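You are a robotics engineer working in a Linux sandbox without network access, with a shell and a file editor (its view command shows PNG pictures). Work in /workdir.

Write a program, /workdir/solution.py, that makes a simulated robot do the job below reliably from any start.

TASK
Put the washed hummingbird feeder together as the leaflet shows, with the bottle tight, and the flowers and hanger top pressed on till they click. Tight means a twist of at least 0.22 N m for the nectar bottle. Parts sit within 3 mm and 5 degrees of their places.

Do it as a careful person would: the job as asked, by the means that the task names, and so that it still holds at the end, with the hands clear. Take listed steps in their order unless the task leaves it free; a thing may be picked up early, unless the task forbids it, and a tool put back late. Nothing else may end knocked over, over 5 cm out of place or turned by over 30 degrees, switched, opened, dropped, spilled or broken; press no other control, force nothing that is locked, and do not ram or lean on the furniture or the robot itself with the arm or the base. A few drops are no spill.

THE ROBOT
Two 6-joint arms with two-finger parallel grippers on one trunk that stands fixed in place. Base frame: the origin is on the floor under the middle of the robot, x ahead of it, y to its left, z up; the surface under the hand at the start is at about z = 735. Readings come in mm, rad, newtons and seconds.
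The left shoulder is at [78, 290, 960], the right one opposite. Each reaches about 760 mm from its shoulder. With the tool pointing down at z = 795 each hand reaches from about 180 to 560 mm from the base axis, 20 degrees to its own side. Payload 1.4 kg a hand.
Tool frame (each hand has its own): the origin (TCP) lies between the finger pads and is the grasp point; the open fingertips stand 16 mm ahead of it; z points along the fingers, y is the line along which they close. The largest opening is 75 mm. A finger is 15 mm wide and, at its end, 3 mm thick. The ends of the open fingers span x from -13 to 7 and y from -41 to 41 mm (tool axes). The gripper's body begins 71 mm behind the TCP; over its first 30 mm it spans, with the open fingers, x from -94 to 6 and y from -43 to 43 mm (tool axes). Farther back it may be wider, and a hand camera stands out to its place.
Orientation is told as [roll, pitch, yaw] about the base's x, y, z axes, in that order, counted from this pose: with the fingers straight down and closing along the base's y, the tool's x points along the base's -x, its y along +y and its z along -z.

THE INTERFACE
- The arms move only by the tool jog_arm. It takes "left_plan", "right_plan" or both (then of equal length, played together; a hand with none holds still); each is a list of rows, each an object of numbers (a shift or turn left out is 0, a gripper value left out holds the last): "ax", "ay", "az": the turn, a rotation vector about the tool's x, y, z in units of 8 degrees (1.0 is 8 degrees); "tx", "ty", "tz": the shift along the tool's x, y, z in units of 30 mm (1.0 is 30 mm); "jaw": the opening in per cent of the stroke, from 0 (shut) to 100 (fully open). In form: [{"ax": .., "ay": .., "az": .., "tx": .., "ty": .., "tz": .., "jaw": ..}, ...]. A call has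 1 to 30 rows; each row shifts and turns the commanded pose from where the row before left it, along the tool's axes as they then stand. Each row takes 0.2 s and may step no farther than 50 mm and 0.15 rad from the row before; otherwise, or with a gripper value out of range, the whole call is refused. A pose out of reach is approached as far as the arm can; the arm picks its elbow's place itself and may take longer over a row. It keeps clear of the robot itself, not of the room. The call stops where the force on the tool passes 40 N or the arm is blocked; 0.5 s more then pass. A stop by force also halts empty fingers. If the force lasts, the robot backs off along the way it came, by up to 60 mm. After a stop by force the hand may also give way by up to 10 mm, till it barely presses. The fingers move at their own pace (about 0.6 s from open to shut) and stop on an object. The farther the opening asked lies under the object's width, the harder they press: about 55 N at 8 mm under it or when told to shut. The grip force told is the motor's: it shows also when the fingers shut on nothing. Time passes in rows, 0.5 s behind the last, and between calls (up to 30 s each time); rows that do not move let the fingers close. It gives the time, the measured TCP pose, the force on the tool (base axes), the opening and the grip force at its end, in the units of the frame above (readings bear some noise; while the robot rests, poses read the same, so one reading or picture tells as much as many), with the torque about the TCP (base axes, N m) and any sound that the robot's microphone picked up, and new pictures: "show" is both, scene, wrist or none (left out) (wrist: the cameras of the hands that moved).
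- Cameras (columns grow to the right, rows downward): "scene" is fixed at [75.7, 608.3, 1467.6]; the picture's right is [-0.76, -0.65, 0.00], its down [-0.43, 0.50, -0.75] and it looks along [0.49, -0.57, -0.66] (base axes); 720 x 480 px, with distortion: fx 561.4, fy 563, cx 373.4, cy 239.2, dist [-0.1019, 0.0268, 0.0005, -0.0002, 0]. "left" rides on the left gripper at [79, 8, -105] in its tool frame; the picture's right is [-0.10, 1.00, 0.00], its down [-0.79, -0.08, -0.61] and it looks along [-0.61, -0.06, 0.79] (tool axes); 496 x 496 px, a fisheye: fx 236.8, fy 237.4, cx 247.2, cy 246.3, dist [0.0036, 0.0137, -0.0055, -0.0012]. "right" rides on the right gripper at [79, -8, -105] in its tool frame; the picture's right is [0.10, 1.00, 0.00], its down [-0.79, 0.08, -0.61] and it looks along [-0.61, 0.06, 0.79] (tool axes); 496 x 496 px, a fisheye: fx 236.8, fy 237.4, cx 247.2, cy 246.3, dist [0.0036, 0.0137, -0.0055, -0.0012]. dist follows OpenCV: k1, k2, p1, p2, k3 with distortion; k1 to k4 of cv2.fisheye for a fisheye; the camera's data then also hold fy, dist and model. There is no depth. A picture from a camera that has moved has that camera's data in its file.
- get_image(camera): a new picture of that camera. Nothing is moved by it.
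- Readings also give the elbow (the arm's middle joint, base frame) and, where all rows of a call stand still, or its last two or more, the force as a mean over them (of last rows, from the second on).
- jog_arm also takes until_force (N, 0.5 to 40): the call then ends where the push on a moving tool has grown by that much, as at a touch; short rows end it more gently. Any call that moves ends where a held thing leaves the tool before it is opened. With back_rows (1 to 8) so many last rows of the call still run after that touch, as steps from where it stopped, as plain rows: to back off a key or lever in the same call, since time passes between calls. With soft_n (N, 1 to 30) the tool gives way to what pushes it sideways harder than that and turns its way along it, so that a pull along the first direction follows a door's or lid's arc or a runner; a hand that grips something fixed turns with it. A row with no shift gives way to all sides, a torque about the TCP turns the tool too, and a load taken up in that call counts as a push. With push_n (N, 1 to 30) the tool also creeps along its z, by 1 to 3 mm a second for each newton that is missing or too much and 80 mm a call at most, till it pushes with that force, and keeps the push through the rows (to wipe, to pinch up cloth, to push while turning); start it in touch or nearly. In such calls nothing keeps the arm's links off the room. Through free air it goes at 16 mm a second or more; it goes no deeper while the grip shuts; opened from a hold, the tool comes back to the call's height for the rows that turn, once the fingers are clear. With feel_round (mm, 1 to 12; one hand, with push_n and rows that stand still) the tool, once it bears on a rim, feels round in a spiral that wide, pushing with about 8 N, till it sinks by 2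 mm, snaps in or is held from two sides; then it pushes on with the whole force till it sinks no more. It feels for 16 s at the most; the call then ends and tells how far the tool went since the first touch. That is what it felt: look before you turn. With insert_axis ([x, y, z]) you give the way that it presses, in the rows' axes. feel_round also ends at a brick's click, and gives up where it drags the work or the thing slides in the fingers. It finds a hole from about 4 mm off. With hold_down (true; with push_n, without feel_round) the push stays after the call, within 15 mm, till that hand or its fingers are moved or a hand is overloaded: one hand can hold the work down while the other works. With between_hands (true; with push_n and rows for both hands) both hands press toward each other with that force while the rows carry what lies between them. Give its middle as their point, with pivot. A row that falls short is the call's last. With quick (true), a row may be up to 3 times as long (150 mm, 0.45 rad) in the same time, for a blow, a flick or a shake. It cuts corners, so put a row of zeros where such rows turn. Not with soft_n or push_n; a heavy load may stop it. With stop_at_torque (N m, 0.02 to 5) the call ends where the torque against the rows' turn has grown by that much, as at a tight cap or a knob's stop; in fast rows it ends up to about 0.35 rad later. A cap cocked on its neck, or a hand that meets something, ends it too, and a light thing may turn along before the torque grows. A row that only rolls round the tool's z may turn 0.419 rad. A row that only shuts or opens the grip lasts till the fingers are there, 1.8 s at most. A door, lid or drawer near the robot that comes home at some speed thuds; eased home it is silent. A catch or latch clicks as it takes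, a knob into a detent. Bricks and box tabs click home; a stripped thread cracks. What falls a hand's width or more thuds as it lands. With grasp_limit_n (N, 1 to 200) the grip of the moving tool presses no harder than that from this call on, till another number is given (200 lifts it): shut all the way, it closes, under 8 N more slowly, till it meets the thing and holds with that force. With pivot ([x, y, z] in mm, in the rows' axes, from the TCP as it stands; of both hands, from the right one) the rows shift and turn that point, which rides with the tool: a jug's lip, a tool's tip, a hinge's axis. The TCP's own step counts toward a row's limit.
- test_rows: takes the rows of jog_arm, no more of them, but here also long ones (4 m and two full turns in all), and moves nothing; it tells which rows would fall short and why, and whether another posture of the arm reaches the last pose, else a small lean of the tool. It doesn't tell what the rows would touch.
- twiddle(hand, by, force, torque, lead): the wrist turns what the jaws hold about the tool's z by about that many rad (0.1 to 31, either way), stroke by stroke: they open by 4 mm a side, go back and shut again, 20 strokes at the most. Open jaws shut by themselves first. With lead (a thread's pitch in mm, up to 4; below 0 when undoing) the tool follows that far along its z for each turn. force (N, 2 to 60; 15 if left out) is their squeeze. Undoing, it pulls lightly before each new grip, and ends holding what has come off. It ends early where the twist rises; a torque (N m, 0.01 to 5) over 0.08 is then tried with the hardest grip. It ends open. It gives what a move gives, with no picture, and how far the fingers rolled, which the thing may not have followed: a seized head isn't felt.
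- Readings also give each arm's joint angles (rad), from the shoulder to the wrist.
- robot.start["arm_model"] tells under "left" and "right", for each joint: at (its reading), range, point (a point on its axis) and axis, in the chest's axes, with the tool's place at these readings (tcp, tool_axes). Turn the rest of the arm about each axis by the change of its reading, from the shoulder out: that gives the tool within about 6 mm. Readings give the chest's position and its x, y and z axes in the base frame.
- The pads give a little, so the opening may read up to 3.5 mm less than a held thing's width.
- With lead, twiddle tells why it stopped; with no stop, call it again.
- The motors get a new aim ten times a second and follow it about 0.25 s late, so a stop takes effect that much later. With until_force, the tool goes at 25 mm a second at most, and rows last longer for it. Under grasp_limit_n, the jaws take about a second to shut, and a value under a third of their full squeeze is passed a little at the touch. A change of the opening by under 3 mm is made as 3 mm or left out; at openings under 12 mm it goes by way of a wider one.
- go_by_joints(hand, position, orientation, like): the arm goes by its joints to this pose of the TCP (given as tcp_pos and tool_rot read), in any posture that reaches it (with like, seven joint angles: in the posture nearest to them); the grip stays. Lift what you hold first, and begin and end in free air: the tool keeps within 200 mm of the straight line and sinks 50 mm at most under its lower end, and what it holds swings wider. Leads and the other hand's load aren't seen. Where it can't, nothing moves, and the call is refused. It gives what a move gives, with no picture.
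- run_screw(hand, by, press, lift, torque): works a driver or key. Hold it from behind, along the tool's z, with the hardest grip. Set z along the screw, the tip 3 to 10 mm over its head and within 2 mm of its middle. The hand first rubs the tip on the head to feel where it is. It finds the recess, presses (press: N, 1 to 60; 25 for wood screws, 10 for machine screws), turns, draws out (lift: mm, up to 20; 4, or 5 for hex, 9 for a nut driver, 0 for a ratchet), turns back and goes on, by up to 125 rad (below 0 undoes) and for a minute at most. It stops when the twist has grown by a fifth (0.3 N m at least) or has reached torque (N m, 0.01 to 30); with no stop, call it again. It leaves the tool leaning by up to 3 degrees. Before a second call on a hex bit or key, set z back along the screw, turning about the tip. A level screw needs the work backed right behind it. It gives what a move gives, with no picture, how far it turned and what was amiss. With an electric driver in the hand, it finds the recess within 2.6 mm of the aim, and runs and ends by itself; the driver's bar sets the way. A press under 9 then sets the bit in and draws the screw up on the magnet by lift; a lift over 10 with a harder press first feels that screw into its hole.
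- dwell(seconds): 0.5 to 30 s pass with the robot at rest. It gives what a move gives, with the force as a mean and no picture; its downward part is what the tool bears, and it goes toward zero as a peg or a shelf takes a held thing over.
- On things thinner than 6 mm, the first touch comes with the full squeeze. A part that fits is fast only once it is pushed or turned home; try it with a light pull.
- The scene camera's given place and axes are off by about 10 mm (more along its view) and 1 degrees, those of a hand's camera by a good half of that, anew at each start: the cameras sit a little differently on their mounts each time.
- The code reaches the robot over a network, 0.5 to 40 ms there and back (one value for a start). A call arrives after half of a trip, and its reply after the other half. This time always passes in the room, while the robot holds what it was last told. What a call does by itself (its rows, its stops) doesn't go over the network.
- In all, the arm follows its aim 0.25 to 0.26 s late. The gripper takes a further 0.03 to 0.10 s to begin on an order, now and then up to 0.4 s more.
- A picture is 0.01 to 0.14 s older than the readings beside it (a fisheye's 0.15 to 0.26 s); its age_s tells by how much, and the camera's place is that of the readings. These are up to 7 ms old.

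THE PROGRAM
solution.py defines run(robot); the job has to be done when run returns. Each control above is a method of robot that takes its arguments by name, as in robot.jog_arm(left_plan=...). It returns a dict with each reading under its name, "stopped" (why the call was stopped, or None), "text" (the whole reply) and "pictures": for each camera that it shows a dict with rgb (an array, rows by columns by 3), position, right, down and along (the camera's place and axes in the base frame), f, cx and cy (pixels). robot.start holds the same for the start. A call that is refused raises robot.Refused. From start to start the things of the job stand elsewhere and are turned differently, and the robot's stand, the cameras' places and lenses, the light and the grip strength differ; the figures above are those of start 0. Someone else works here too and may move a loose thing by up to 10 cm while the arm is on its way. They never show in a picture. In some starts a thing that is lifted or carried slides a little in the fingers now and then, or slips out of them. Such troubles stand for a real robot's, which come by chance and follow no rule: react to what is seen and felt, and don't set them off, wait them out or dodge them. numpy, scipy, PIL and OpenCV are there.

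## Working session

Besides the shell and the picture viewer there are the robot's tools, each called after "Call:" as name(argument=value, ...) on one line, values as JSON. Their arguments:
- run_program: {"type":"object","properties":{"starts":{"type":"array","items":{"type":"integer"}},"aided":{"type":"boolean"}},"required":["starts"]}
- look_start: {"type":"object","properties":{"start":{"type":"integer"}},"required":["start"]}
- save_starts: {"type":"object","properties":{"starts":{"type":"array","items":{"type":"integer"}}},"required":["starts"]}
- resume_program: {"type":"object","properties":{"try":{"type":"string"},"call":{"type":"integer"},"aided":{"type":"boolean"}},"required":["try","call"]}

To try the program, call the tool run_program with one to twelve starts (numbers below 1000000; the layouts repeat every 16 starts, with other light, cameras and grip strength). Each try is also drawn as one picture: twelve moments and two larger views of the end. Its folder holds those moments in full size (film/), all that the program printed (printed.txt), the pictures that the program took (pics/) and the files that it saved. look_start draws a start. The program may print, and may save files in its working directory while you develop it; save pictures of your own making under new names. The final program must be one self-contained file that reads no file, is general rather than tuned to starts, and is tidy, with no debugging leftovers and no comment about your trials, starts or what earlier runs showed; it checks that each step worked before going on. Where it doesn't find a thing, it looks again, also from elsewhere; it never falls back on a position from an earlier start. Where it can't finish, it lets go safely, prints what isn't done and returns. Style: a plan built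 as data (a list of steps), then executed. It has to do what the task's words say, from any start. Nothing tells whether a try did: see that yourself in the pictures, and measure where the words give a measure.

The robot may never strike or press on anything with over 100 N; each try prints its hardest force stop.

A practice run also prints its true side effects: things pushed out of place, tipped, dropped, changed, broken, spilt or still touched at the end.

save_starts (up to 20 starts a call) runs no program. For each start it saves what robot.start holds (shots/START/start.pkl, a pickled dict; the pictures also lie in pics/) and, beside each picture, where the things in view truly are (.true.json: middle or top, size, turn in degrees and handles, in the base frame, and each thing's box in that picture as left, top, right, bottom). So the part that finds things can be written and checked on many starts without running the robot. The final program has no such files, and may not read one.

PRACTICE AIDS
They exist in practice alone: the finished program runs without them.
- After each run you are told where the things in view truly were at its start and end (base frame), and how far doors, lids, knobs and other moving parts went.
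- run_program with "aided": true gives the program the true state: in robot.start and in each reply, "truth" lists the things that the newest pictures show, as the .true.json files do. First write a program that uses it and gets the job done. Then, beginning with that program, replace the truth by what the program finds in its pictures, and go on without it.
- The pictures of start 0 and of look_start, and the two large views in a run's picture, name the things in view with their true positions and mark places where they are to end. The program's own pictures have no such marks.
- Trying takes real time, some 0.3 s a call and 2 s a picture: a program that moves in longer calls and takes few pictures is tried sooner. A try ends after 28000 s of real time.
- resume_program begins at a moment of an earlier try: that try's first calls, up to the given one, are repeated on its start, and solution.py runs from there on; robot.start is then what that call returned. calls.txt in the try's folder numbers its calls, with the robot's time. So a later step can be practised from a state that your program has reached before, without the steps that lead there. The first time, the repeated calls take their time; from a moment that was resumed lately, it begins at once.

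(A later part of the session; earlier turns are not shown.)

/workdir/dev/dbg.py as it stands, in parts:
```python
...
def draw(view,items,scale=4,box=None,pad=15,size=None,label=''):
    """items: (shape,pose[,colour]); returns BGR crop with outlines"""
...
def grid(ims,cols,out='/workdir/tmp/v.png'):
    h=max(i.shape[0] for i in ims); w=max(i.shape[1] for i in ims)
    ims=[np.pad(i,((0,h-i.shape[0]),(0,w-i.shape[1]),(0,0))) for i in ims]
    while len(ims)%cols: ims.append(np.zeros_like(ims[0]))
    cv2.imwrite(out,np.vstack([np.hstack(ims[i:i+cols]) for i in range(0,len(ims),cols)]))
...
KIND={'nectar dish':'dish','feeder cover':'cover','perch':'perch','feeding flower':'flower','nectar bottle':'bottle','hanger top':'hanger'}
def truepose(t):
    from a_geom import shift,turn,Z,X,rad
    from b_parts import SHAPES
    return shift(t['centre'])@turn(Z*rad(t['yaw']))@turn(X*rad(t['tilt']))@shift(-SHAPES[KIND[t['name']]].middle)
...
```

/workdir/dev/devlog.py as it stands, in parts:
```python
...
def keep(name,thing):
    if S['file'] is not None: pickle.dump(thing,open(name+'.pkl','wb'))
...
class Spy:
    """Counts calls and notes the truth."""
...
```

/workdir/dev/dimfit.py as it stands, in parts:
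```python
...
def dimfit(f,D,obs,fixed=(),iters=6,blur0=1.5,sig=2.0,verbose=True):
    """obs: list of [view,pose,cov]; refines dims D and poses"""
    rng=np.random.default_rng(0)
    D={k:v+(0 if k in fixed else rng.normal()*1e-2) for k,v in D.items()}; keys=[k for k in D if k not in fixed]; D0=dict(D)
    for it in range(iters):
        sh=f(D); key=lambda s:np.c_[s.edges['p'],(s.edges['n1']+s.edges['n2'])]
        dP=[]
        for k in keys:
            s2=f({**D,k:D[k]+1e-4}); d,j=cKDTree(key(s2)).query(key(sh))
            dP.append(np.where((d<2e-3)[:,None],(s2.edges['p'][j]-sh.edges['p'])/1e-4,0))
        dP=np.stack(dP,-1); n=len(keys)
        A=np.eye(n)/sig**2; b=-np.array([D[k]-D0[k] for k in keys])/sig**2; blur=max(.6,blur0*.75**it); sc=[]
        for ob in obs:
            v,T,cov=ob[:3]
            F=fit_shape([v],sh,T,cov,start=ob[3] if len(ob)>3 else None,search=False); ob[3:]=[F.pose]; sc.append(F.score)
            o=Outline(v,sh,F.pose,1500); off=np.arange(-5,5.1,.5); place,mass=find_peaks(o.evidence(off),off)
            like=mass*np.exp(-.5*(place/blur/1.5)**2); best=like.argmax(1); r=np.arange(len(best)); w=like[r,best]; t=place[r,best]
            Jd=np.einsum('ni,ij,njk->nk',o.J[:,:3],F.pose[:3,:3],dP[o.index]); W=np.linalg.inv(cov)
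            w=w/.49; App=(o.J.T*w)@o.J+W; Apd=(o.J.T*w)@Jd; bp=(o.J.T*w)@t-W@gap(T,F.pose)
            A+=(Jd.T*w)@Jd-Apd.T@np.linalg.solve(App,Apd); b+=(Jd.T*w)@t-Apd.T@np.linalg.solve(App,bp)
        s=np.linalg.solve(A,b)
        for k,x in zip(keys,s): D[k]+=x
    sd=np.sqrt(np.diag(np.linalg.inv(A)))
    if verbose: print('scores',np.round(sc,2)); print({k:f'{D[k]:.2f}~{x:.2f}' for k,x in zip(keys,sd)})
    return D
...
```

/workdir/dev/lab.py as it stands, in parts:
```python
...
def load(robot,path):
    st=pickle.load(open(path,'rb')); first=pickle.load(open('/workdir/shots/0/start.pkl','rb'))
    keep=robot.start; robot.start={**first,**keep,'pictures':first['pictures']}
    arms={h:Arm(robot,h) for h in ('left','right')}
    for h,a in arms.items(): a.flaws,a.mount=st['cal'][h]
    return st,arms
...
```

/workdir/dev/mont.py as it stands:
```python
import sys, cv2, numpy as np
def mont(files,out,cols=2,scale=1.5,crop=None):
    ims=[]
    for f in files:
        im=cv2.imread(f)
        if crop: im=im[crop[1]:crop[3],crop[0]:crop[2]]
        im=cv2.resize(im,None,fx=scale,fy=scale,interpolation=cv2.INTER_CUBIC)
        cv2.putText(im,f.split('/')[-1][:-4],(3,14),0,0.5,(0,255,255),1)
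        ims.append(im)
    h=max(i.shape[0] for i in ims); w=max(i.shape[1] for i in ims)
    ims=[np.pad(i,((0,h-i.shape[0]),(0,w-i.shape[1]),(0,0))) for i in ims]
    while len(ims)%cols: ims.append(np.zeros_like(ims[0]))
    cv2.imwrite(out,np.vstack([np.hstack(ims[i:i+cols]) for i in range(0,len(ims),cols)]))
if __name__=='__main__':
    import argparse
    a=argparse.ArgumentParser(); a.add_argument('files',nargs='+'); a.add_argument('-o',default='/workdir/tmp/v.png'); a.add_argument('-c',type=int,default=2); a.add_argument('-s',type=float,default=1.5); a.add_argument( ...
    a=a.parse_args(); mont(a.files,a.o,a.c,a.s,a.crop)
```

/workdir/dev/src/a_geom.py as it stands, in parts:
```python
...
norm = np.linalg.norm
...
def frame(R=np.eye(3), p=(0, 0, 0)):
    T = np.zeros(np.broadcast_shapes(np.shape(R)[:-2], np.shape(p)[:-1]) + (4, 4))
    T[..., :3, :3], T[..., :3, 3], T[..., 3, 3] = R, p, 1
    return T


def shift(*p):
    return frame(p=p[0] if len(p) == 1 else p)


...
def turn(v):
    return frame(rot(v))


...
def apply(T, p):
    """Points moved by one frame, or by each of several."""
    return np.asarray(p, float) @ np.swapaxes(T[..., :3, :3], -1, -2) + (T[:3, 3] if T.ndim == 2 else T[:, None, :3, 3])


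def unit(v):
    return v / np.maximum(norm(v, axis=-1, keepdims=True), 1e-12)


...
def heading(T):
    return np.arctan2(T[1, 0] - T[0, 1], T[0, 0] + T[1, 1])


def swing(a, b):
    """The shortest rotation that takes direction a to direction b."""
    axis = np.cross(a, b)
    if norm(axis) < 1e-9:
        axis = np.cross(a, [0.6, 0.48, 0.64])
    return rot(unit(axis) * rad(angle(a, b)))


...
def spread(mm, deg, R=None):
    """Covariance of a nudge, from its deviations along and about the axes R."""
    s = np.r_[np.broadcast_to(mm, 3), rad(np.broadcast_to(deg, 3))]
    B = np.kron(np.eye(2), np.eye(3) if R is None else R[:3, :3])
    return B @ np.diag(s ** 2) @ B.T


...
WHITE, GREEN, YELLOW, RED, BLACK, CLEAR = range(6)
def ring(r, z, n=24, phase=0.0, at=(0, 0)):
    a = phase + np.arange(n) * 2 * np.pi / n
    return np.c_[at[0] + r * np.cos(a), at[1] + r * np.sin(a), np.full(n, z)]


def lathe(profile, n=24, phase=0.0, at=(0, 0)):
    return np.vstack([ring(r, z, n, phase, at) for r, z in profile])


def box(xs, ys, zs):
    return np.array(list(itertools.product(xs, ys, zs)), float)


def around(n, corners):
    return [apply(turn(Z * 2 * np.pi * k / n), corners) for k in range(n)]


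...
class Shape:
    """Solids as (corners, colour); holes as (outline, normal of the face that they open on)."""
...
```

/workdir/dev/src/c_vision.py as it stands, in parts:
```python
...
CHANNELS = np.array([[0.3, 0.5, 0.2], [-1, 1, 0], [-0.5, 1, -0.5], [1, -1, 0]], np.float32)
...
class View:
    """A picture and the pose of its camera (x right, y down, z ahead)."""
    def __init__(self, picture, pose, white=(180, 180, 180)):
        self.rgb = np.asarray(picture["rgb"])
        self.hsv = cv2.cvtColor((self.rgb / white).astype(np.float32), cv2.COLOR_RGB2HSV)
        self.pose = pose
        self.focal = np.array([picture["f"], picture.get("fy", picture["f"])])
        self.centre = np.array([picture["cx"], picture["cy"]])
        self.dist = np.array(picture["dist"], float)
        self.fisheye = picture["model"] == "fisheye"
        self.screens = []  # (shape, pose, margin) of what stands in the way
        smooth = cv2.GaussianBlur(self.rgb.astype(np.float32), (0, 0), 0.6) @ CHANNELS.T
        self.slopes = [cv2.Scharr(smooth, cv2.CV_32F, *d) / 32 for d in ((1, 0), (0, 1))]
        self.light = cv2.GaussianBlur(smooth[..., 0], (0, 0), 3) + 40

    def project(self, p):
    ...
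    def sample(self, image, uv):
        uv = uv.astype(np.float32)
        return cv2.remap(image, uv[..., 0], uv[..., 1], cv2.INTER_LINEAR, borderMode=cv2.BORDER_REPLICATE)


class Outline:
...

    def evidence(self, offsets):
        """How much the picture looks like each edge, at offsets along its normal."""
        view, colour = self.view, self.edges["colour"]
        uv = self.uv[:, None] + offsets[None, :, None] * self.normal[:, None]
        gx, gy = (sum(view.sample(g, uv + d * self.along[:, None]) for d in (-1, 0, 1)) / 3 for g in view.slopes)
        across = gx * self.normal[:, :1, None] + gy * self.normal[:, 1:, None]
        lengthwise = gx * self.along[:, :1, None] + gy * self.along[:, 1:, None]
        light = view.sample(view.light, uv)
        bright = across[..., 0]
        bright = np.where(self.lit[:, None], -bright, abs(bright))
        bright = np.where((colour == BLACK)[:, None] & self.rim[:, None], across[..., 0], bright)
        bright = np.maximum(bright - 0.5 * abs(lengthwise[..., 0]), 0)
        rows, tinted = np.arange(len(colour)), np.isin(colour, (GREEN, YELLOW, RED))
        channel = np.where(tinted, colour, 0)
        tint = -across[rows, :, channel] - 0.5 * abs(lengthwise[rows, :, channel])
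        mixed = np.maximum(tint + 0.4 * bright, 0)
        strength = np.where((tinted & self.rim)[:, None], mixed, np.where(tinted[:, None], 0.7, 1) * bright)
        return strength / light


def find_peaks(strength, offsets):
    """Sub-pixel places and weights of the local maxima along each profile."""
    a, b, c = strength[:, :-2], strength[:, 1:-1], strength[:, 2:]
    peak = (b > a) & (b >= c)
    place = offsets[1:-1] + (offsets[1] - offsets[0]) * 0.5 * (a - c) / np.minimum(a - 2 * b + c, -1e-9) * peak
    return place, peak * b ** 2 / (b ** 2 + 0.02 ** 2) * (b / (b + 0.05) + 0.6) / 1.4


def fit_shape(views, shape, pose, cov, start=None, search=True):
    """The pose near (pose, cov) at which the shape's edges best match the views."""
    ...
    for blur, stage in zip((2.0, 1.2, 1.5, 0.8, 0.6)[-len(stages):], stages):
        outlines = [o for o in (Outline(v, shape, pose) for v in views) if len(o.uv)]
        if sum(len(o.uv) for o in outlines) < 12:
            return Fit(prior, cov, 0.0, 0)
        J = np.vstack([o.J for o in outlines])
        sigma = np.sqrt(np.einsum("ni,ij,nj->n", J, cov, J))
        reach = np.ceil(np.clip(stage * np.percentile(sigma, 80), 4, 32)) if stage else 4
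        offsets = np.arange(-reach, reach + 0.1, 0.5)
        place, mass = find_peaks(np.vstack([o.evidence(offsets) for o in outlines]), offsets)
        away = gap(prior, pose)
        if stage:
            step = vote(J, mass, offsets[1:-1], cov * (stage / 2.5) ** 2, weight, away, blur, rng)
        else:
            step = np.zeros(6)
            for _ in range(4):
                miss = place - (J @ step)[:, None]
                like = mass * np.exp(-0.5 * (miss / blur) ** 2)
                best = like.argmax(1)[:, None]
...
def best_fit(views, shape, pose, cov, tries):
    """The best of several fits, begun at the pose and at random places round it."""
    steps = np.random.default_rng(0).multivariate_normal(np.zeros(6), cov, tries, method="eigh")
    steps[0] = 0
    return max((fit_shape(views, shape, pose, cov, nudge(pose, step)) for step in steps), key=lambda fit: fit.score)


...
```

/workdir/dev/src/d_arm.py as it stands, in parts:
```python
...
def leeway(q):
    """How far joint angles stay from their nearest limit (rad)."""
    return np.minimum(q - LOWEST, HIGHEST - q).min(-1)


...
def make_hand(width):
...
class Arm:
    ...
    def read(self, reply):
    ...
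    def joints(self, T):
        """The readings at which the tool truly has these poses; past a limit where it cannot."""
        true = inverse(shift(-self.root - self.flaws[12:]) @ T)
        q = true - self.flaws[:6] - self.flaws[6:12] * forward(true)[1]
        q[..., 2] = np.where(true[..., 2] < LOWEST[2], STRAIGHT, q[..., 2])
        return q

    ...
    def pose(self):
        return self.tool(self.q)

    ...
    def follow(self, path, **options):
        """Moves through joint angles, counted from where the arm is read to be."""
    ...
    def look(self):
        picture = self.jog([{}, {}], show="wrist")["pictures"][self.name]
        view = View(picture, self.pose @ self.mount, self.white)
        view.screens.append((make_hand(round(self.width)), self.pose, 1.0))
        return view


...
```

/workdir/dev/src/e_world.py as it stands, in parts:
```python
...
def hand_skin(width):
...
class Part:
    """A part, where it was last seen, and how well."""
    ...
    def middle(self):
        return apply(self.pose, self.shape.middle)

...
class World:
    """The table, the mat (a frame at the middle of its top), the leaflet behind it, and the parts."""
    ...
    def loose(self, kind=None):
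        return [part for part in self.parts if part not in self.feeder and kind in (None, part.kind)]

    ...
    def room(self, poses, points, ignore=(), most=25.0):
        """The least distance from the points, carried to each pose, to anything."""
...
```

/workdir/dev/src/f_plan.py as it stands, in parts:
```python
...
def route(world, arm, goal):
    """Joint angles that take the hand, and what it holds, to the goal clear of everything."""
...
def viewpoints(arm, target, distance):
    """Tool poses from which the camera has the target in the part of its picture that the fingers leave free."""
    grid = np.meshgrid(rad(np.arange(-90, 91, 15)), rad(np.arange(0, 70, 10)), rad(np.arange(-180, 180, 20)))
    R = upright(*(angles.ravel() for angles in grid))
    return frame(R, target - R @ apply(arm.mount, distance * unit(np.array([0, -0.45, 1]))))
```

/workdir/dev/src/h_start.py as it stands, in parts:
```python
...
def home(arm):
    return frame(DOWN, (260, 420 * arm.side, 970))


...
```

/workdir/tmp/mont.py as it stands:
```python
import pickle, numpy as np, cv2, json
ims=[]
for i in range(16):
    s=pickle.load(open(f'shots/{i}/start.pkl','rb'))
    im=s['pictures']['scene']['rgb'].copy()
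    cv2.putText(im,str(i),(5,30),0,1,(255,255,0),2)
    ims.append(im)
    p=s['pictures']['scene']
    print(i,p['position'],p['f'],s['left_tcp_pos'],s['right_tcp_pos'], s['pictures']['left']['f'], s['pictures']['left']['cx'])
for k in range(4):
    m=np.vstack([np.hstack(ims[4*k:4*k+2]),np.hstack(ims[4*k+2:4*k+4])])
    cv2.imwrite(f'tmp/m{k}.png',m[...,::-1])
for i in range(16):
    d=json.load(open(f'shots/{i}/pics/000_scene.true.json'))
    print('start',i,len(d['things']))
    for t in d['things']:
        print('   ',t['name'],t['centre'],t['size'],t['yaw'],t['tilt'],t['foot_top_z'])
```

```bash
cd /workdir && python - <<'E'
p='/workdir/dev/src/c_vision.py'; s=open(p).read()
s=s.replace('''        smooth = cv2.GaussianBlur(self.rgb.astype(np.float32), (0, 0), 0.6) @ CHANNELS.T
''','''        linear = 180 * (self.rgb / np.float32(180)) ** 2.2  # blur leaves edges in their place only in linear light
        smooth = cv2.GaussianBlur(linear, (0, 0), 0.6) @ CHANNELS.T
''').replace('''        self.light = cv2.GaussianBlur(smooth[..., 0], (0, 0), 3) + 40
''','''        self.light = 2.2 * 220 * (cv2.GaussianBlur(smooth[..., 0], (0, 0), 1.5) / 180 + 0.04) ** 0.8
''')
s=s.replace('''    def evidence(self, offsets):
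        """How much the picture looks like each edge, at offsets along its normal."""''','''    def peaks(self, offsets):
        """Where along its normal the picture looks like each edge, and how much."""''')
s=s.replace('''        light = view.sample(view.light, uv)
''','')
s=s.replace('''        return strength / light


def find_peaks(strength, offsets):
    """Sub-pixel places and weights of the local maxima along each profile."""
    a, b, c = strength[:, :-2], strength[:, 1:-1], strength[:, 2:]
    peak = (b > a) & (b >= c)
    place = offsets[1:-1] + (offsets[1] - offsets[0]) * 0.5 * (a - c) / np.minimum(a - 2 * b + c, -1e-9) * peak
    return place, peak * b ** 2 / (b ** 2 + 0.02 ** 2) * (b / (b + 0.05) + 0.6) / 1.4
''','''        a, b, c = strength[:, :-2], strength[:, 1:-1], strength[:, 2:]
        peak = (b > a) & (b >= c)
        place = offsets[1:-1] + (offsets[1] - offsets[0]) * 0.5 * (a - c) / np.minimum(a - 2 * b + c, -1e-9) * peak
        b = b / view.sample(view.light, uv[:, 1:-1])
        return place, peak * b ** 2 / (b ** 2 + 0.02 ** 2) * (b / (b + 0.05) + 0.6) / 1.4
''')
s=s.replace('''        place, mass = find_peaks(np.vstack([o.evidence(offsets) for o in outlines]), offsets)
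''','''        place, mass = map(np.vstack, zip(*(o.peaks(offsets) for o in outlines)))
''')
open(p,'w').write(s)
p='/workdir/dev/dimfit.py'; s=open(p).read()
s=s.replace('find_peaks(o.evidence(off),off)','o.peaks(off)')
open(p,'w').write(s)
E
cat > tmp/s4.py <<'E'
import sys; sys.path[:0]=['/workdir/dev/src','/workdir/dev']
from g_find import *
import pickle
cases=pickle.load(open('tmp/cases.pkl','rb'))
res={}
for k,v0,T,dist in cases:
    v=View(dict(rgb=v0.rgb,f=v0.focal[0],fy=v0.focal[1],cx=v0.centre[0],cy=v0.centre[1],dist=v0.dist,model='fisheye'),v0.pose); v.screens=v0.screens
    s=unit(T[:3,3]-v.pose[:3,3]); F=fit_shape([v],SHAPES[k],T,spread((2,2,15),0,swing(Z,s))+spread(0,(.3,.3,3)),search=False)
    F=fit_shape([v],SHAPES[k],T,spread((2,2,15),0,swing(Z,s))+spread(0,(.3,.3,3)),F.pose,search=False)
    e=(F.pose[:3,3]-T[:3,3])@s; res.setdefault(k,[]).append((dist,e,F.score))
for k,r in res.items():
    r=np.array(sorted(r)); print('  ',k,len(r),'score',r[:,2].mean().round(2),'err%',(100*r[:,1]/r[:,0]).mean().round(2),(100*r[:,1]/r[:,0]).std().round(2),[f'{a:.0f}:{b:.1f}' for a,b,_ in r[::max(1,len(r)//8)]])
E
python tmp/s4.py; tail -3 runs/030_start0/calls.txt; cat > solution.py <<'E'
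import sys; sys.path[:0]=['/workdir/dev/src','/workdir/dev']
from h_start import *
import devlog,pickle,dbg,json
def run(robot):
    robot=devlog.Spy(robot)
    n=0 if any(t['name']=='nectar bottle' and t['tilt']==0 for t in robot.get_image(camera='scene')['truth']) else 3
    d=pickle.load(open(f'/workdir/runs/030_start{n}/survey.pkl','rb'))
    robot.start={**pickle.load(open(f'/workdir/shots/{n}/start.pkl','rb')),**{k:v for k,v in robot.start.items() if k!='pictures'}}
    arms={h:Arm(robot,h) for h in ('left','right')}
    for h,a in arms.items(): a.flaws,a.mount=d['cal'][h]
    T={tuple(t['centre']):t for o in d['views'] for t in o['truth'] if t['name'] in dbg.KIND}
    T=list(T.values()); D=dbg.truepose([t for t in T if t['name']=='nectar dish'][0]); a=(heading(d['dish'])-heading(D)+np.pi/6)%(np.pi/3)-np.pi/6
    G=shift(*d['dish'][:2,3],0)@turn(Z*a)@shift(*-D[:2,3],0)
    w=World(G@shift(567,-10 if n==0 else -60,747),d['dish'])
    for t in T:
        if t['name']!='nectar dish': p=Part(dbg.KIND[t['name']],G@dbg.truepose(t)); p.t=t; w.parts.append(p)
    w.dish.t=None; data=[]; rng=np.random.default_rng(1)
    fl=sorted(w.loose('flower'),key=lambda p:-p.t['tilt']-(p.middle[2]>750)+p.middle[0]/1e4)[:2]
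    todo=[('left',w.dish,190),('left',w.loose('cover')[0],170),*[('left',p,140) for p in w.loose('perch') if p.middle[2]>750][:2],*[('right',p,140) for p in fl],('right',w.loose('hanger')[0],145),('right',w.loose('hanger')[0],175),('right',w.loose('bottle')[0],190)]
    last=None
    for h,p,dist in todo:
        a=arms[h]
        if last and last is not a: last.follow(route(w,last,home(last)))
        last=a
        P=np.concatenate([viewpoints(a,p.middle,k) for k in (dist,dist+20)]); P=P[leeway(a.joints(P))>.12]; P=P[rng.permutation(len(P))[:500]]
        P=P[w.room(P,hand_skin(75))>16]
        if not len(P): print('none',p.kind); continue
        s=unit((P@a.mount)[:,:3,3]-p.middle); pick=[int(np.argmax(s[:,2]))]
        while len(pick)<6: pick.append(int(np.argmax(norm(s[:,None]-s[pick],axis=2).min(1))))
        for k in pick:
            path=route(w,a,P[k])
            if path is None: continue
            a.follow(path); v=a.look(); data.append(dict(kind=p.kind,guess=p.pose,t=p.t,picture=a.reply['pictures'][h],pose=v.pose,hand=a.pose,others=[(o.kind,o.pose) for o in w.parts if o is not p]))
    keep('close',data); print(len(data))
E
```

```text
   perch 17 score 0.53 err% -0.19 0.84 ['276:1.3', '285:0.7', '300:3.9', '333:-2.2', '336:-1.0', '342:-2.5', '344:-4.7', '349:1.1', '371:-3.8']
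   cover 3 score 0.57 err% -0.43 0.53 ['325:-2.8', '347:-2.6', '361:1.1']
   dish 4 score 0.52 err% 0.25 0.27 ['318:-0.0', '345:-0.0', '354:1.6', '365:2.2']
   flower 16 score 0.59 err% 1.49 1.07 ['251:0.8', '256:2.9', '260:3.9', '288:5.9', '324:4.1', '350:5.7', '368:3.3', '375:1.3']
   hanger 2 score 0.62 err% -4.67 0.61 ['315:-16.6', '327:-13.3']
   bottle 1 score 0.45 err% -0.71 0.0 ['336:-2.4']
62 128.0 s jog_arm
63 128.9 s jog_arm
64 131.8 s jog_arm
```

Call:
resume_program(try="runs/030_start0", call=64, aided=true)

```text
start 0: the program ran to its end; ended at 426 s after 113 calls; force stops 0; side effects: none; picture: runs/031_start0/film.png
truly, at the start (base frame, mm): nectar dish middle [613.0, -9.0, 773.0], turned 98.0 degrees; feeder cover middle [640.0, 235.0, 758.0], turned -90.0 degrees; perch middle [518.0, 305.0, 754.0], turned 180.0 degrees; perch middle [366.0, 256.0, 742.0], turned -111.0 degrees; perch middle [577.0, 127.0, 754.0], turned -78.0 degrees; perch middle [431.0, 265.0, 754.0], turned -18.0 degrees; perch middle [498.0, 375.0, 747.0], turned -30.0 degrees; perch middle [353.0, -66.0, 742.0], turned 100.0 degrees; feeding flower middle [515.0, -201.0, 755.0], turned -163.0 degrees; feeding flower middle [477.0, -289.0, 755.0], turned 21.0 degrees; feeding flower middle [498.0, -393.0, 743.0], turned 173.0 degrees; feeding flower middle [601.0, -395.0, 743.0], turned 34.0 degrees; feeding flower middle [391.0, -262.0, 743.0], turned -143.0 degrees; feeding flower middle [517.0, -337.0, 755.0], turned -179.0 degrees; nectar bottle middle [655.0, -200.0, 814.0], turned -90.0 degrees; hanger top middle [602.0, -273.0, 769.0], turned -9.0 degrees
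truly, at the end (base frame, mm): nectar dish middle [613.0, -9.0, 773.0], turned 98.0 degrees; feeder cover middle [658.0, 182.0, 758.0], turned -90.0 degrees; perch middle [518.0, 305.0, 754.0], turned 180.0 degrees; perch middle [366.0, 256.0, 742.0], turned -111.0 degrees; perch middle [577.0, 127.0, 754.0], turned -78.0 degrees; perch middle [431.0, 265.0, 754.0], turned -18.0 degrees; perch middle [498.0, 375.0, 747.0], turned -30.0 degrees; perch middle [353.0, -66.0, 742.0], turned 100.0 degrees; feeding flower middle [515.0, -201.0, 755.0], turned -163.0 degrees; feeding flower middle [477.0, -289.0, 755.0], turned 21.0 degrees; feeding flower middle [498.0, -393.0, 743.0], turned 173.0 degrees; feeding flower middle [517.0, -337.0, 755.0], turned -179.0 degrees; nectar bottle middle [655.0, -200.0, 814.0], turned -90.0 degrees; hanger top middle [602.0, -273.0, 769.0], turned -9.0 degrees; grey drying board middle [570.0, -10.0, 741.0], turned -90.0 degrees; leaflet middle [840.0, -10.0, 868.0], turned -90.0 degrees
54
```

Call:
resume_program(try="runs/030_start3", call=66, aided=true)

```text
start 3: the program ran to its end; ended at 424 s after 110 calls; force stops 0; side effects: none; picture: runs/032_start3/film.png
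truly, at the start (base frame, mm): nectar dish middle [600.0, -60.0, 773.0], turned -90.0 degrees; feeder cover middle [640.0, 185.0, 758.0], turned -90.0 degrees; perch middle [514.0, 255.0, 754.0], turned -141.0 degrees; perch middle [573.0, 328.0, 742.0], turned 71.0 degrees; perch middle [529.0, 63.0, 754.0], turned 179.0 degrees; perch middle [432.0, 242.0, 754.0], turned -107.0 degrees; perch middle [451.0, 139.0, 754.0], turned -107.0 degrees; perch middle [444.0, 69.0, 754.0], turned -120.0 degrees; feeding flower middle [505.0, -210.0, 755.0], turned -53.0 degrees; feeding flower middle [500.0, -326.0, 755.0], turned 136.0 degrees; feeding flower middle [388.0, -330.0, 743.0], turned -174.0 degrees; feeding flower middle [551.0, -327.0, 755.0], turned -9.0 degrees; feeding flower middle [505.0, -471.0, 743.0], turned 78.0 degrees; feeding flower middle [575.0, -417.0, 755.0], turned -85.0 degrees; nectar bottle middle [585.0, -198.0, 774.0], turned -97.0 degrees; hanger top middle [672.0, -443.0, 763.0], turned 167.0 degrees
truly, at the end (base frame, mm): nectar dish middle [600.0, -60.0, 773.0], turned -90.0 degrees; feeder cover middle [640.0, 185.0, 758.0], turned -90.0 degrees; perch middle [514.0, 255.0, 754.0], turned -141.0 degrees; perch middle [513.0, 115.0, 754.0], turned 173.0 degrees; perch middle [432.0, 242.0, 754.0], turned -107.0 degrees; perch middle [451.0, 139.0, 754.0], turned -107.0 degrees; perch middle [444.0, 69.0, 754.0], turned -120.0 degrees; feeding flower middle [505.0, -210.0, 755.0], turned -53.0 degrees; feeding flower middle [500.0, -326.0, 755.0], turned 136.0 degrees; feeding flower middle [388.0, -330.0, 743.0], turned -174.0 degrees; feeding flower middle [551.0, -327.0, 755.0], turned -9.0 degrees; feeding flower middle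 [505.0, -471.0, 743.0], turned 78.0 degrees; feeding flower middle [575.0, -417.0, 755.0], turned -85.0 degrees; nectar bottle middle [585.0, -198.0, 774.0], turned -97.0 degrees; hanger top middle [672.0, -443.0, 763.0], turned 167.0 degrees; grey drying board middle [570.0, -60.0, 741.0], turned -90.0 degrees
54
```

```bash
cd /workdir && cat > tmp/s5.py <<'E'
import sys; sys.path[:0]=['/workdir/dev/src','/workdir/dev']
from g_find import *
import pickle,dbg
def load():
    out=[]
    for run in ('031_start0','032_start3'):
        for o in pickle.load(open(f'/workdir/runs/{run}/close.pkl','rb')):
            v=View(o['picture'],o['pose']); v.screens=[(make_hand(75),o['hand'],1.)]+[(SHAPES[k],T,2) for k,T in o['others'] if k!='cover']
            out.append((run,o,v))
    return out
if __name__=='__main__':
    res=[]
    for run,o,v in load():
        k=o['kind']; T=o['guess']; t=o['t']
        if k=='cover' and run=='031_start0': T=shift(18,-53,0)@T
        if k=='perch' and t['centre'][0]==529: T=shift(-16,52,0)@T
        c=SHAPES[k].middle; starts=[T]
        if t and t['tilt']>0:
            starts=[shift(apply(T,c))@turn(Z*rad(a))@turn(X*rad(t['tilt']))@turn(Z*rad(b))@shift(-c) for a in range(0,360,30) for b in ((0,60,120) if k=='hanger' else (0,))]
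        F=max((best_fit([v],SHAPES[k],S,spread(3,(1,1,20 if k=='flower' else 5) if len(starts)==1 else 8),5 if len(starts)==1 else 1) for S in starts),key=lambda f:f.score)
        res.append(F)
    pickle.dump(res,open('tmp/closefit.pkl','wb'))
    L=load()
    for kind in SHAPES:
        print(kind,[f"{F.score:.2f}/{apply(F.pose,SHAPES[kind].middle)[2]-apply(o['guess'],SHAPES[kind].middle)[2]:.1f}" for (r,o,v),F in zip(L,res) if o['kind']==kind])
    dbg.grid([dbg.draw(v,[(SHAPES[o['kind']],F.pose)],size=(480,480),pad=8) for (r,o,v),F in zip(L,res) if o['kind']=='hanger'][::2],4)
E
python tmp/s5.py
```

```text
dish ['0.62/1.4', '0.47/-0.4', '0.47/-0.2', '0.48/1.3', '0.59/-0.4', '0.55/-1.2', '0.60/0.0', '0.46/0.8', '0.48/1.1', '0.50/0.4', '0.61/0.6', '0.57/-0.0']
cover ['0.10/-6.7', '0.11/0.5', '0.12/3.8', '0.08/2.9', '0.55/-3.2', '0.61/-3.0', '0.69/-0.6', '0.60/-2.0', '0.58/-0.5', '0.64/-0.7', '0.59/-1.5', '0.56/-1.9']
perch ['0.48/-0.1', '0.50/-0.5', '0.49/-2.1', '0.46/-1.1', '0.43/-1.2', '0.52/-2.5', '0.55/-2.1', '0.45/-0.6', '0.56/-1.7', '0.46/-0.3', '0.46/-0.2', '0.48/-1.8', '0.60/1.1', '0.46/0.5', '0.46/1.7', '0.51/0.5', '0.48/1.5', '0.53/-0.8', '0.57/0.1', '0.47/0.0', '0.54/1.4', '0.50/-0.2', '0.53/-1.1', '0.47/-0.5']
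flower ['0.82/-0.2', '0.47/0.5', '0.43/3.3', '0.49/1.5', '0.43/1.7', '0.58/1.2', '0.79/0.7', '0.49/1.9', '0.43/2.3', '0.47/0.8', '0.57/0.8', '0.49/2.6', '0.69/-2.5', '0.58/-0.3', '0.47/-0.4', '0.59/0.6', '0.51/-0.7', '0.58/-1.4', '0.79/-1.4', '0.49/-0.8', '0.45/-0.2', '0.44/1.1', '0.54/-0.5', '0.62/-0.2']
bottle ['0.42/3.7', '0.43/-1.7', '0.49/0.2', '0.45/0.6', '0.46/-0.5', '0.39/-0.8', '0.49/-1.4', '0.43/-0.5', '0.42/0.2', '0.48/-0.8', '0.38/2.2', '0.38/0.5']
hanger ['0.68/5.7', '0.47/1.3', '0.50/2.9', '0.56/3.3', '0.54/2.7', '0.61/3.9', '0.69/6.9', '0.52/1.3', '0.57/3.4', '0.56/3.6', '0.57/3.5', '0.51/4.5', '0.66/5.8', '0.47/1.8', '0.58/0.3', '0.62/0.1', '0.52/2.2', '0.61/3.9', '0.65/5.0', '0.45/1.9', '0.55/0.7', '0.58/1.4', '0.55/3.2', '0.60/4.0']
```

View /workdir/tmp/v.png

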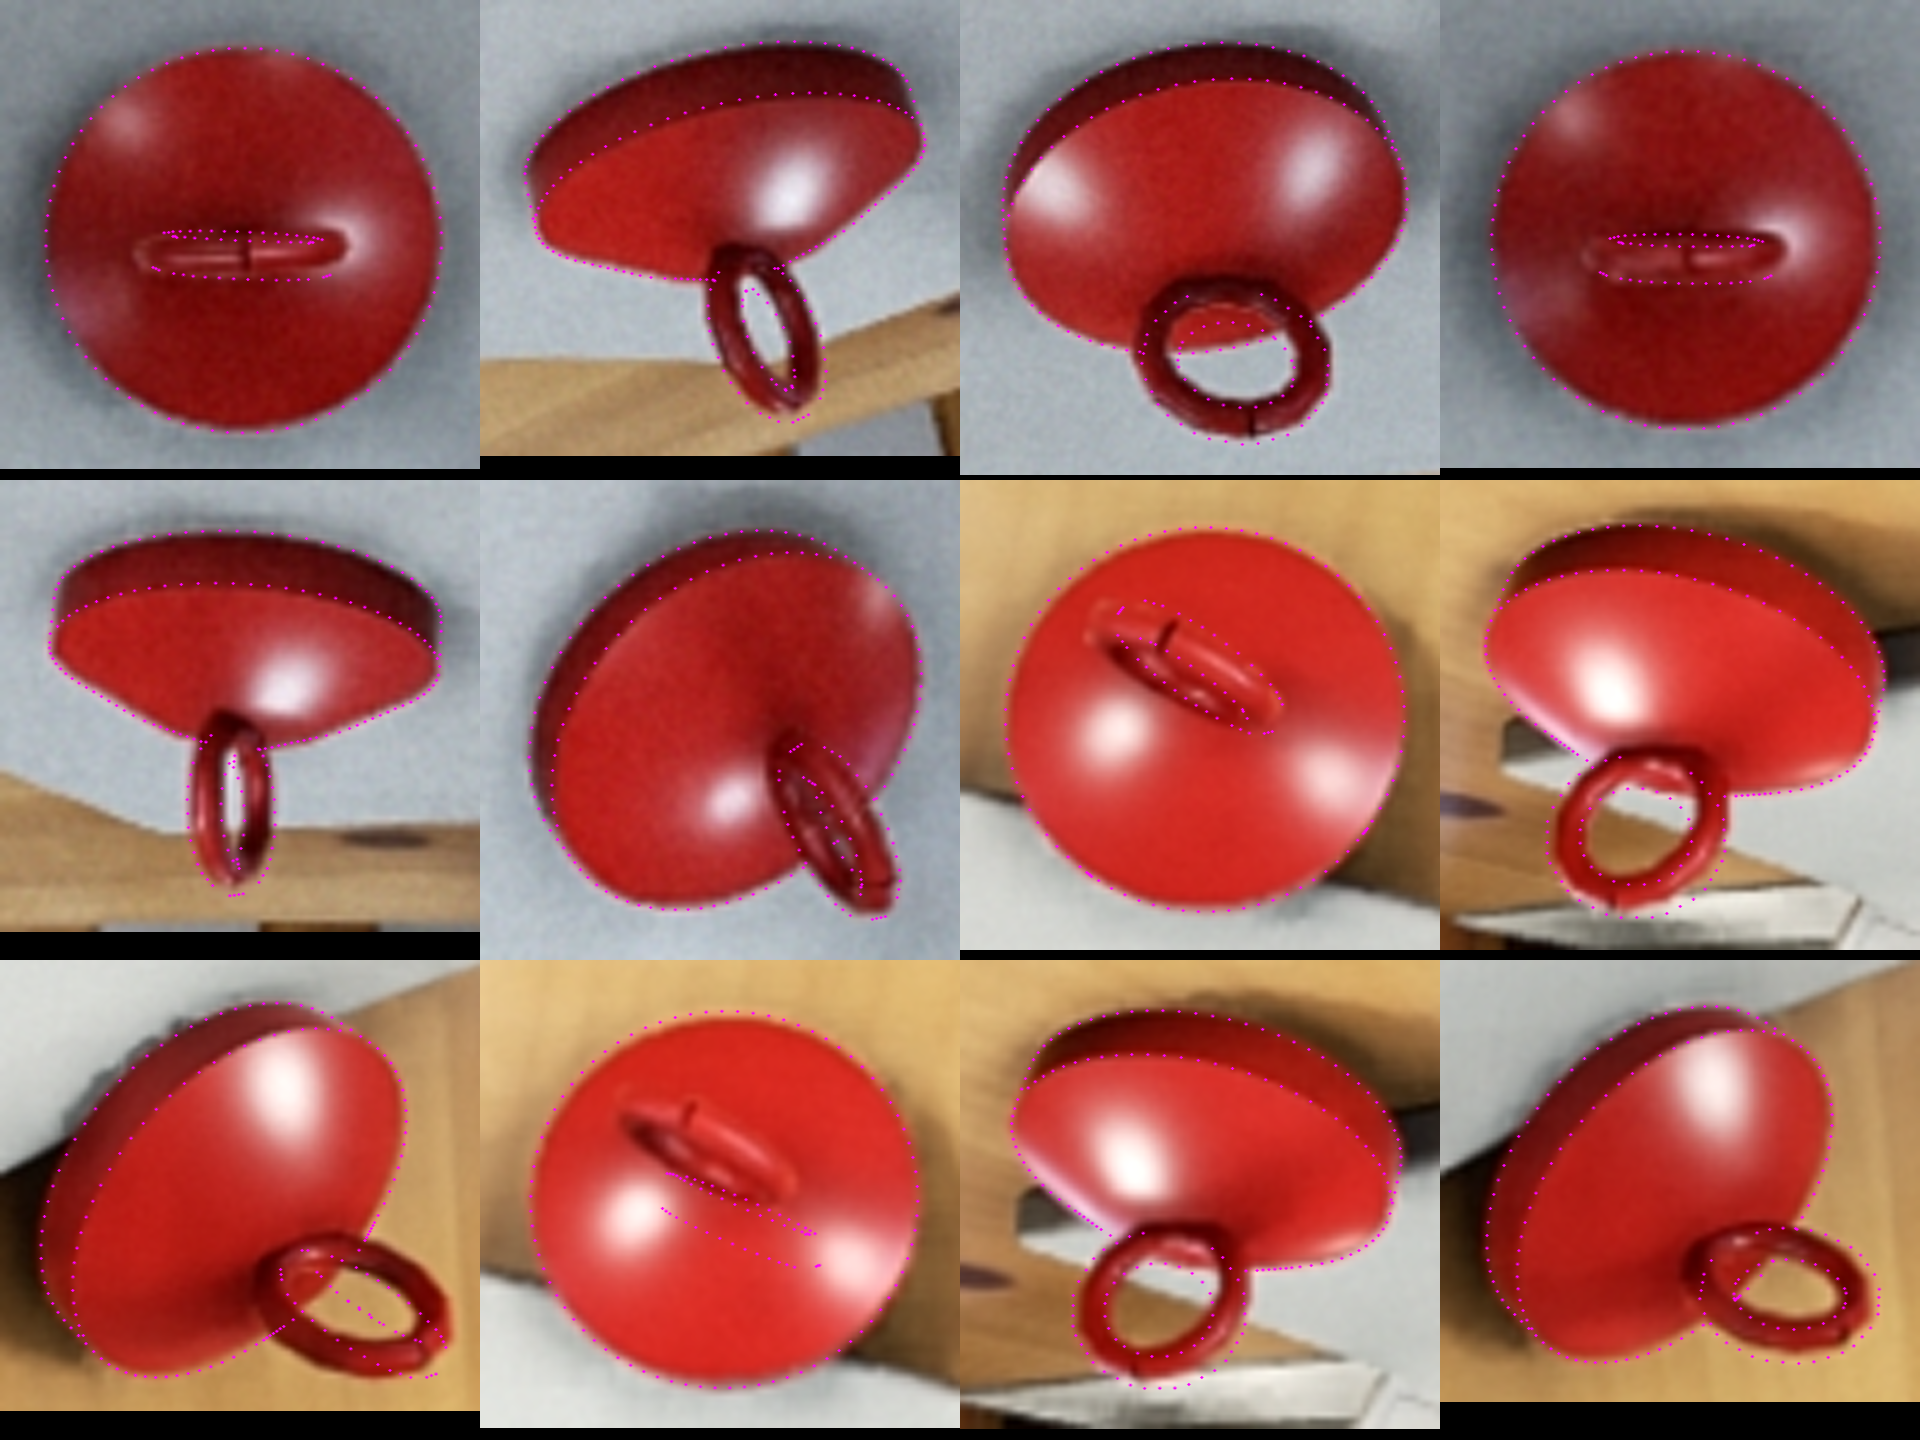

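```bash
cd /workdir && sed -i 's|self.light = 2.2 \* 220 \* (cv2.GaussianBlur(smooth\[..., 0\], (0, 0), 1.5) / 180 + 0.04) \*\* 0.8|self.light = 2.2 * cv2.GaussianBlur(smooth[..., 0], (0, 0), 1.5) + 8|' dev/src/c_vision.py && grep -n "self.light" dev/src/c_vision.py && cat > tmp/s6.py <<'E'
import sys; sys.path[:0]=['/workdir/dev/src','/workdir/dev','/workdir/tmp']
from s5 import *
from dimfit import dimfit
def hanger(D):
    tube=ring(D['t'],0,12); hoop=[apply(shift(0,0,D['hz'])@turn(Y*k*np.pi/8)@shift(D['R'],0,0),tube) for k in range(17)]
    solids=[lathe([(D['r0'],0),(D['r'],D['rim']),(17.6,D['z1']),(5,D['z2'])],40)]+[np.vstack(p) for p in zip(hoop,hoop[1:])]
    return Shape([(s,RED) for s in solids],step=1.5,seam=.3)
def flower(D):
    solids=[lathe([(D['r'],0),(D['r'],D['z1'])])]+around(5,lathe([(D['pr'],D['z1']),(D['pr'],D['z2'])],36,at=(D['pc'],0)))
    return Shape([(s,YELLOW) for s in solids],[(ring(D['h0'],0),-Z),(ring(D['h1'],D['z2']),Z)],step=1.2)
def perch(D):
    b=D['b']; r=D['r']; L=D['L']
    bar=apply(shift(D['x'],0,D['z'])@turn(X*np.pi/2),lathe([(r-.8,-L),(r,.8-L),(r,L-.8),(r-.8,L)],16))
    solids=[box((-b,b),(-b,b),(0,D['h'])),box((b,D['x']),(-D['w'],D['w']),(D['s0'],D['s1'])),bar]
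    return Shape([(s,GREEN) for s in solids],[(ring(D['ho']*2**.5,z,4,np.pi/4),n) for z,n in((D['h'],Z),(0,-Z))],step=1.2)
def cover(D):
    solids=[lathe([(D['a']*HEX,0),(D['a']*HEX,D['z1']),(D['a2']*HEX,D['z2'])],6,np.pi/6),lathe([(D['c'],D['z2']),(D['c'],D['z3'])],32)]
    solids+=around(6,lathe([(D['p'],D['z2']),(D['p'],D['z4']-.8),(D['p']-.8,D['z4'])],16,at=(D['R'],0)))
    return Shape([(s,RED) for s in solids],[(ring(D['h'],D['z3']),Z)],step=2.5)
def bottle(D):
    solids=[(lathe([(D['n'],0),(D['n'],D['nz'])],32),RED),(lathe([(D['p'],D['z3']),(D['p'],D['z4']-1),(D['p']-1,D['z4'])],16),RED),
      (lathe([(D['r0'],D['nz']),(D['r'],D['z1']),(D['r'],D['z2']),(D['r3'],D['z3'])],32),CLEAR)]
    return Shape(solids,[(ring(D['h'],0),-Z)])
def dish(D):
    i,o=D['i'],D['o']; wall=np.array([[r,s*r*np.tan(np.pi/6),z] for r in(i,o) for s in(-1,1) for z in(0,D['rim'])])
    solids=[lathe([(i*HEX,0),(i*HEX,D['fl'])],6,np.pi/6),lathe([(D['p'],D['fl']),(D['p'],D['top']-1),(D['p']-1,D['top'])])]
    solids+=around(6,wall)+around(6,box((o,D['tr']),(-D['tw'],D['tw']),(0,D['tz'])))+around(6,box((D['R']-D['g'],D['R']+D['g']),(-D['g'],D['g']),(D['tz'],D['gz'])))
    return Shape([(s,WHITE) for s in solids],step=2.5)
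F0=dict(hanger=(hanger,dict(r0=28,r=28,rim=7.6,z1=14,z2=19.5,hz=30,R=9.7,t=2.2)),flower=(flower,dict(r=8.9,z1=11.8,z2=16.3,pr=8.3,pc=6.25,h0=4.25,h1=4.4)),
 perch=(perch,dict(b=7.9,h=15,x=29.8,z=2.9,r=3.2,L=19,w=2.7,s0=.2,s1=4.7,ho=3.5)),cover=(cover,dict(a=69,a2=67.8,z1=8.9,z2=10,z3=22,z4=18,c=19.1,p=4,R=47.1,h=11.6)),
 bottle=(bottle,dict(n=21,nz=15,p=4.7,z3=122,z4=134,r0=16,r=27,z1=36.5,z2=112,r3=20.3,h=11.5)),dish=(dish,dict(i=61.6,o=65.1,rim=25,fl=3,p=10.9,top=52.5,tr=90,tw=7.9,tz=3,R=80,g=2.8,gz=19)))
L=load(); fits=pickle.load(open('tmp/closefit.pkl','rb'))
from scipy.spatial.transform import Rotation as Ro
for kind in sys.argv[1:]:
    f,D=F0[kind]; groups={}
    for (run,o,v),F in zip(L,fits):
        if o['kind']==kind and F.score>.35 and (kind!='hanger' or o['t']['tilt']==0): groups.setdefault((run,str(o['guess'][:3,3])),[]).append([v,F.pose,None,F.pose,o])
    for it in range(4):
        obs=[]
        for g in groups.values():
            o=g[0][4]; tilt=o['t']['tilt'] if o['t'] else 0; p=np.mean([x[3][:3,3] for x in g],0)
            if tilt==0: p[2]=735 if o['guess'][2,3]<741 else 747
            for x in g:
                R=x[3][:3,:3]; up=Z if tilt==0 else -Z if tilt==180 else unit(np.mean([y[3][:3,2] for y in g],0)); R=swing(R[:,2],up)@R
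                x[1]=frame(R,p); x[2]=spread(1.2,(.4,.4,3)); obs.append(x)
        ob=[x[:4] for x in obs]; D=dimfit(f,D,ob,iters=3,blur0=1.0,verbose=it==3)
        for x,y in zip(obs,ob): x[3]=y[3]
    e=np.array([(x[3][:3,3]-x[1][:3,3])@unit(x[1][:3,3]-x[0].pose[:3,3]) for x in obs]); print(kind,'along sight',e.round(1),e.mean().round(2))
    sh=f(D); dbg.grid([dbg.draw(x[0],[(sh,x[3])],size=(400,400),pad=8) for x in obs][1::max(1,len(obs)//8)][:8],4,f'tmp/fit_{kind}.png')
E
python tmp/s6.py hanger flower perch cover bottle dish
```

```text
34:        self.light = 2.2 * cv2.GaussianBlur(smooth[..., 0], (0, 0), 1.5) + 8Traceback (most recent call last):
  File "/workdir/tmp/s6.py", line 46, in <module>
    ob=[x[:4] for x in obs]; D=dimfit(f,D,ob,iters=3,blur0=1.0,verbose=it==3)
                               ~~~~~~^^^^^^^^^^^^^^^^^^^^^^^^^^^^^^^^^^^^^^^^
  File "/workdir/dev/dimfit.py", line 19, in dimfit
    o=Outline(v,sh,F.pose,1500); off=np.arange(-5,5.1,.5); place,mass=o.peaks(off)
                                                                      ~~~~~~~^^^^^
  File "/workdir/dev/src/c_vision.py", line 113, in peaks
    gx, gy = (sum(view.sample(g, uv + d * self.along[:, None]) for d in (-1, 0, 1)) / 3 for g in view.slopes)
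    ^^^^^^
  File "/workdir/dev/src/c_vision.py", line 113, in <genexpr>
    gx, gy = (sum(view.sample(g, uv + d * self.along[:, None]) for d in (-1, 0, 1)) / 3 for g in view.slopes)
              ~~~^^^^^^^^^^^^^^^^^^^^^^^^^^^^^^^^^^^^^^^^^^^^^^^^^^^^^^^^^^^^^^^^^^
  File "/workdir/dev/src/c_vision.py", line 113, in <genexpr>
    gx, gy = (sum(view.sample(g, uv + d * self.along[:, None]) for d in (-1, 0, 1)) / 3 for g in view.slopes)
                  ~~~~~~~~~~~^^^^^^^^^^^^^^^^^^^^^^^^^^^^^^^^^
  File "/workdir/dev/src/c_vision.py", line 73, in sample
    return cv2.remap(image, uv[..., 0], uv[..., 1], cv2.INTER_LINEAR, borderMode=cv2.BORDER_REPLICATE)
           ~~~~~~~~~^^^^^^^^^^^^^^^^^^^^^^^^^^^^^^^^^^^^^^^^^^^^^^^^^^^^^^^^^^^^^^^^^^^^^^^^^^^^^^^^^^
cv2.error: OpenCV(4.12.0) /io/opencv/modules/imgproc/src/imgwarp.cpp:1703: error: (-215:Assertion failed) !_map1.empty() in function 'remap'
```

```bash
cd /workdir && echo >> dev/src/c_vision.py && sed -i 's/verbose=it==3/verbose=True/' tmp/s6.py && python tmp/s6.py hanger 2>&1 | head -12; python tmp/s6.py flower 2>&1 | tail -4
```

```text
Traceback (most recent call last):
  File "/workdir/tmp/s6.py", line 46, in <module>
    ob=[x[:4] for x in obs]; D=dimfit(f,D,ob,iters=3,blur0=1.0,verbose=True)
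                               ~~~~~~^^^^^^^^^^^^^^^^^^^^^^^^^^^^^^^^^^^^^^^
  File "/workdir/dev/dimfit.py", line 19, in dimfit
    o=Outline(v,sh,F.pose,1500); off=np.arange(-5,5.1,.5); place,mass=o.peaks(off)
                                                                      ~~~~~~~^^^^^
  File "/workdir/dev/src/c_vision.py", line 113, in peaks
    gx, gy = (sum(view.sample(g, uv + d * self.along[:, None]) for d in (-1, 0, 1)) / 3 for g in view.slopes)
    ^^^^^^
  File "/workdir/dev/src/c_vision.py", line 113, in <genexpr>
    gx, gy = (sum(view.sample(g, uv + d * self.along[:, None]) for d in (-1, 0, 1)) / 3 for g in view.slopes)
{'r': '9.03~0.04', 'z1': '12.12~0.06', 'z2': '16.64~0.06', 'pr': '8.26~0.09', 'pc': '6.26~0.10', 'h0': '4.42~0.05', 'h1': '4.38~0.03'}
scores [0.9 0.6 0.5 0.6 0.5 0.7 0.8 0.6 0.6 0.6 0.7 0.6 0.8 0.6 0.5 0.6 0.6 0.6 0.8 0.6 0.5 0.5 0.6 0.7]
{'r': '9.03~0.04', 'z1': '12.12~0.06', 'z2': '16.64~0.06', 'pr': '8.26~0.09', 'pc': '6.27~0.10', 'h0': '4.42~0.05', 'h1': '4.38~0.03'}
flower along sight [ 0.3 -0.3 -1.2 -0.8 -1.  -0.5 -0.4 -0.1 -0.9 -0.7 -0.1 -0.9  1.4  1.4  0.2  0.   0.7  1.1  1.2  0.4 -0.1 -0.6  0.5  0.1] -0.01
```

```bash
cd /workdir && sed -i 's/verbose=True/verbose=it==3/; s/seam=.3/seam=.12/' tmp/s6.py && python tmp/s6.py hanger perch cover bottle dish 2>&1 | tail -22; python dev/mont.py tmp/fit_hanger.png tmp/fit_bottle.png -c 1 -s 1
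```

```text
scores [0.8 0.7 0.7 0.7 0.7 0.7 0.8 0.7 0.7 0.7 0.7 0.7]
{'r0': '28.02~0.08', 'r': '27.96~0.06', 'rim': '8.49~0.08', 'z1': '15.37~0.14', 'z2': '20.94~0.15', 'hz': '30.87~0.11', 'R': '10.77~0.05', 't': '1.68~0.03'}
hanger along sight [ 0.3  2.2 -1.3  0.2 -0.3  0.3  0.1  0.  -1.4  1.   0.1  0.1] 0.1
scores [0.6 0.7 0.6 0.6 0.6 0.7 0.7 0.6 0.7 0.6 0.6 0.7 0.7 0.6 0.6 0.6 0.7 0.7 0.7 0.7 0.7 0.6 0.6 0.7]
{'b': '7.93~0.02', 'h': '15.05~0.05', 'x': '29.08~0.06', 'z': '3.12~0.06', 'r': '3.42~0.02', 'L': '18.61~0.05', 'w': '2.89~0.03', 's0': '0.09~0.08', 's1': '4.96~0.06', 'ho': '3.67~0.03'}
perch along sight [-0.6  1.4  1.3  1.8 -0.1  1.9  1.1 -0.4  2.1 -1.2  0.   1.3 -0.9 -0.2 -0.3 -0.7 -1.4  0.4 -1.3 -0.6 -1.  -0.7  0.3  0.2] 0.1
scores [0.6 0.6 0.8 0.6 0.6 0.7 0.7 0.7]
{'a': '68.41~0.15', 'a2': '67.40~0.60', 'z1': '9.52~0.06', 'z2': '10.49~0.22', 'z3': '22.08~0.08', 'z4': '19.08~0.10', 'c': '18.55~0.06', 'p': '2.62~0.05', 'R': '46.80~0.12', 'h': '11.82~0.06'}
cover along sight [ 1.5  1.3 -0.2 -0.6 -1.1 -2.   0.3  0.7] -0.02
scores [0.5 0.6 0.7 0.6 0.6 0.5 0.6 0.5 0.6 0.5 0.5 0.4]
{'n': '21.27~0.05', 'nz': '15.47~0.08', 'p': '5.15~0.05', 'z3': '121.78~0.21', 'z4': '133.52~0.23', 'r0': '15.86~0.12', 'r': '28.05~0.05', 'z1': '40.57~0.24', 'z2': '110.93~0.25', 'r3': '20.06~0.10', 'h': '10.62~0.21'}
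bottle along sight [-0.7  0.6 -0.7 -0.5  0.6  0.1 -0.5 -0.3 -0.7 -0.6 -0.1  0.2] -0.19
scores [0.7 0.5 0.5 0.5 0.7 0.6 0.7 0.5 0.5 0.5 0.7 0.6]
{'i': '61.75~0.10', 'o': '65.13~0.10', 'rim': '25.15~0.06', 'fl': '3.00~2.00', 'p': '10.86~0.04', 'top': '52.46~0.12', 'tr': '89.90~0.15', 'tw': '7.82~0.03', 'tz': '3.17~0.06', 'R': '80.16~0.13', 'g': '2.76~0.02', 'gz': '19.36~0.07'}
dish along sight [-1.2  0.2  1.  -2.1  0.6  2.6  0.3 -0.9 -0.6 -0.9 -0.3  1. ] -0.03
```

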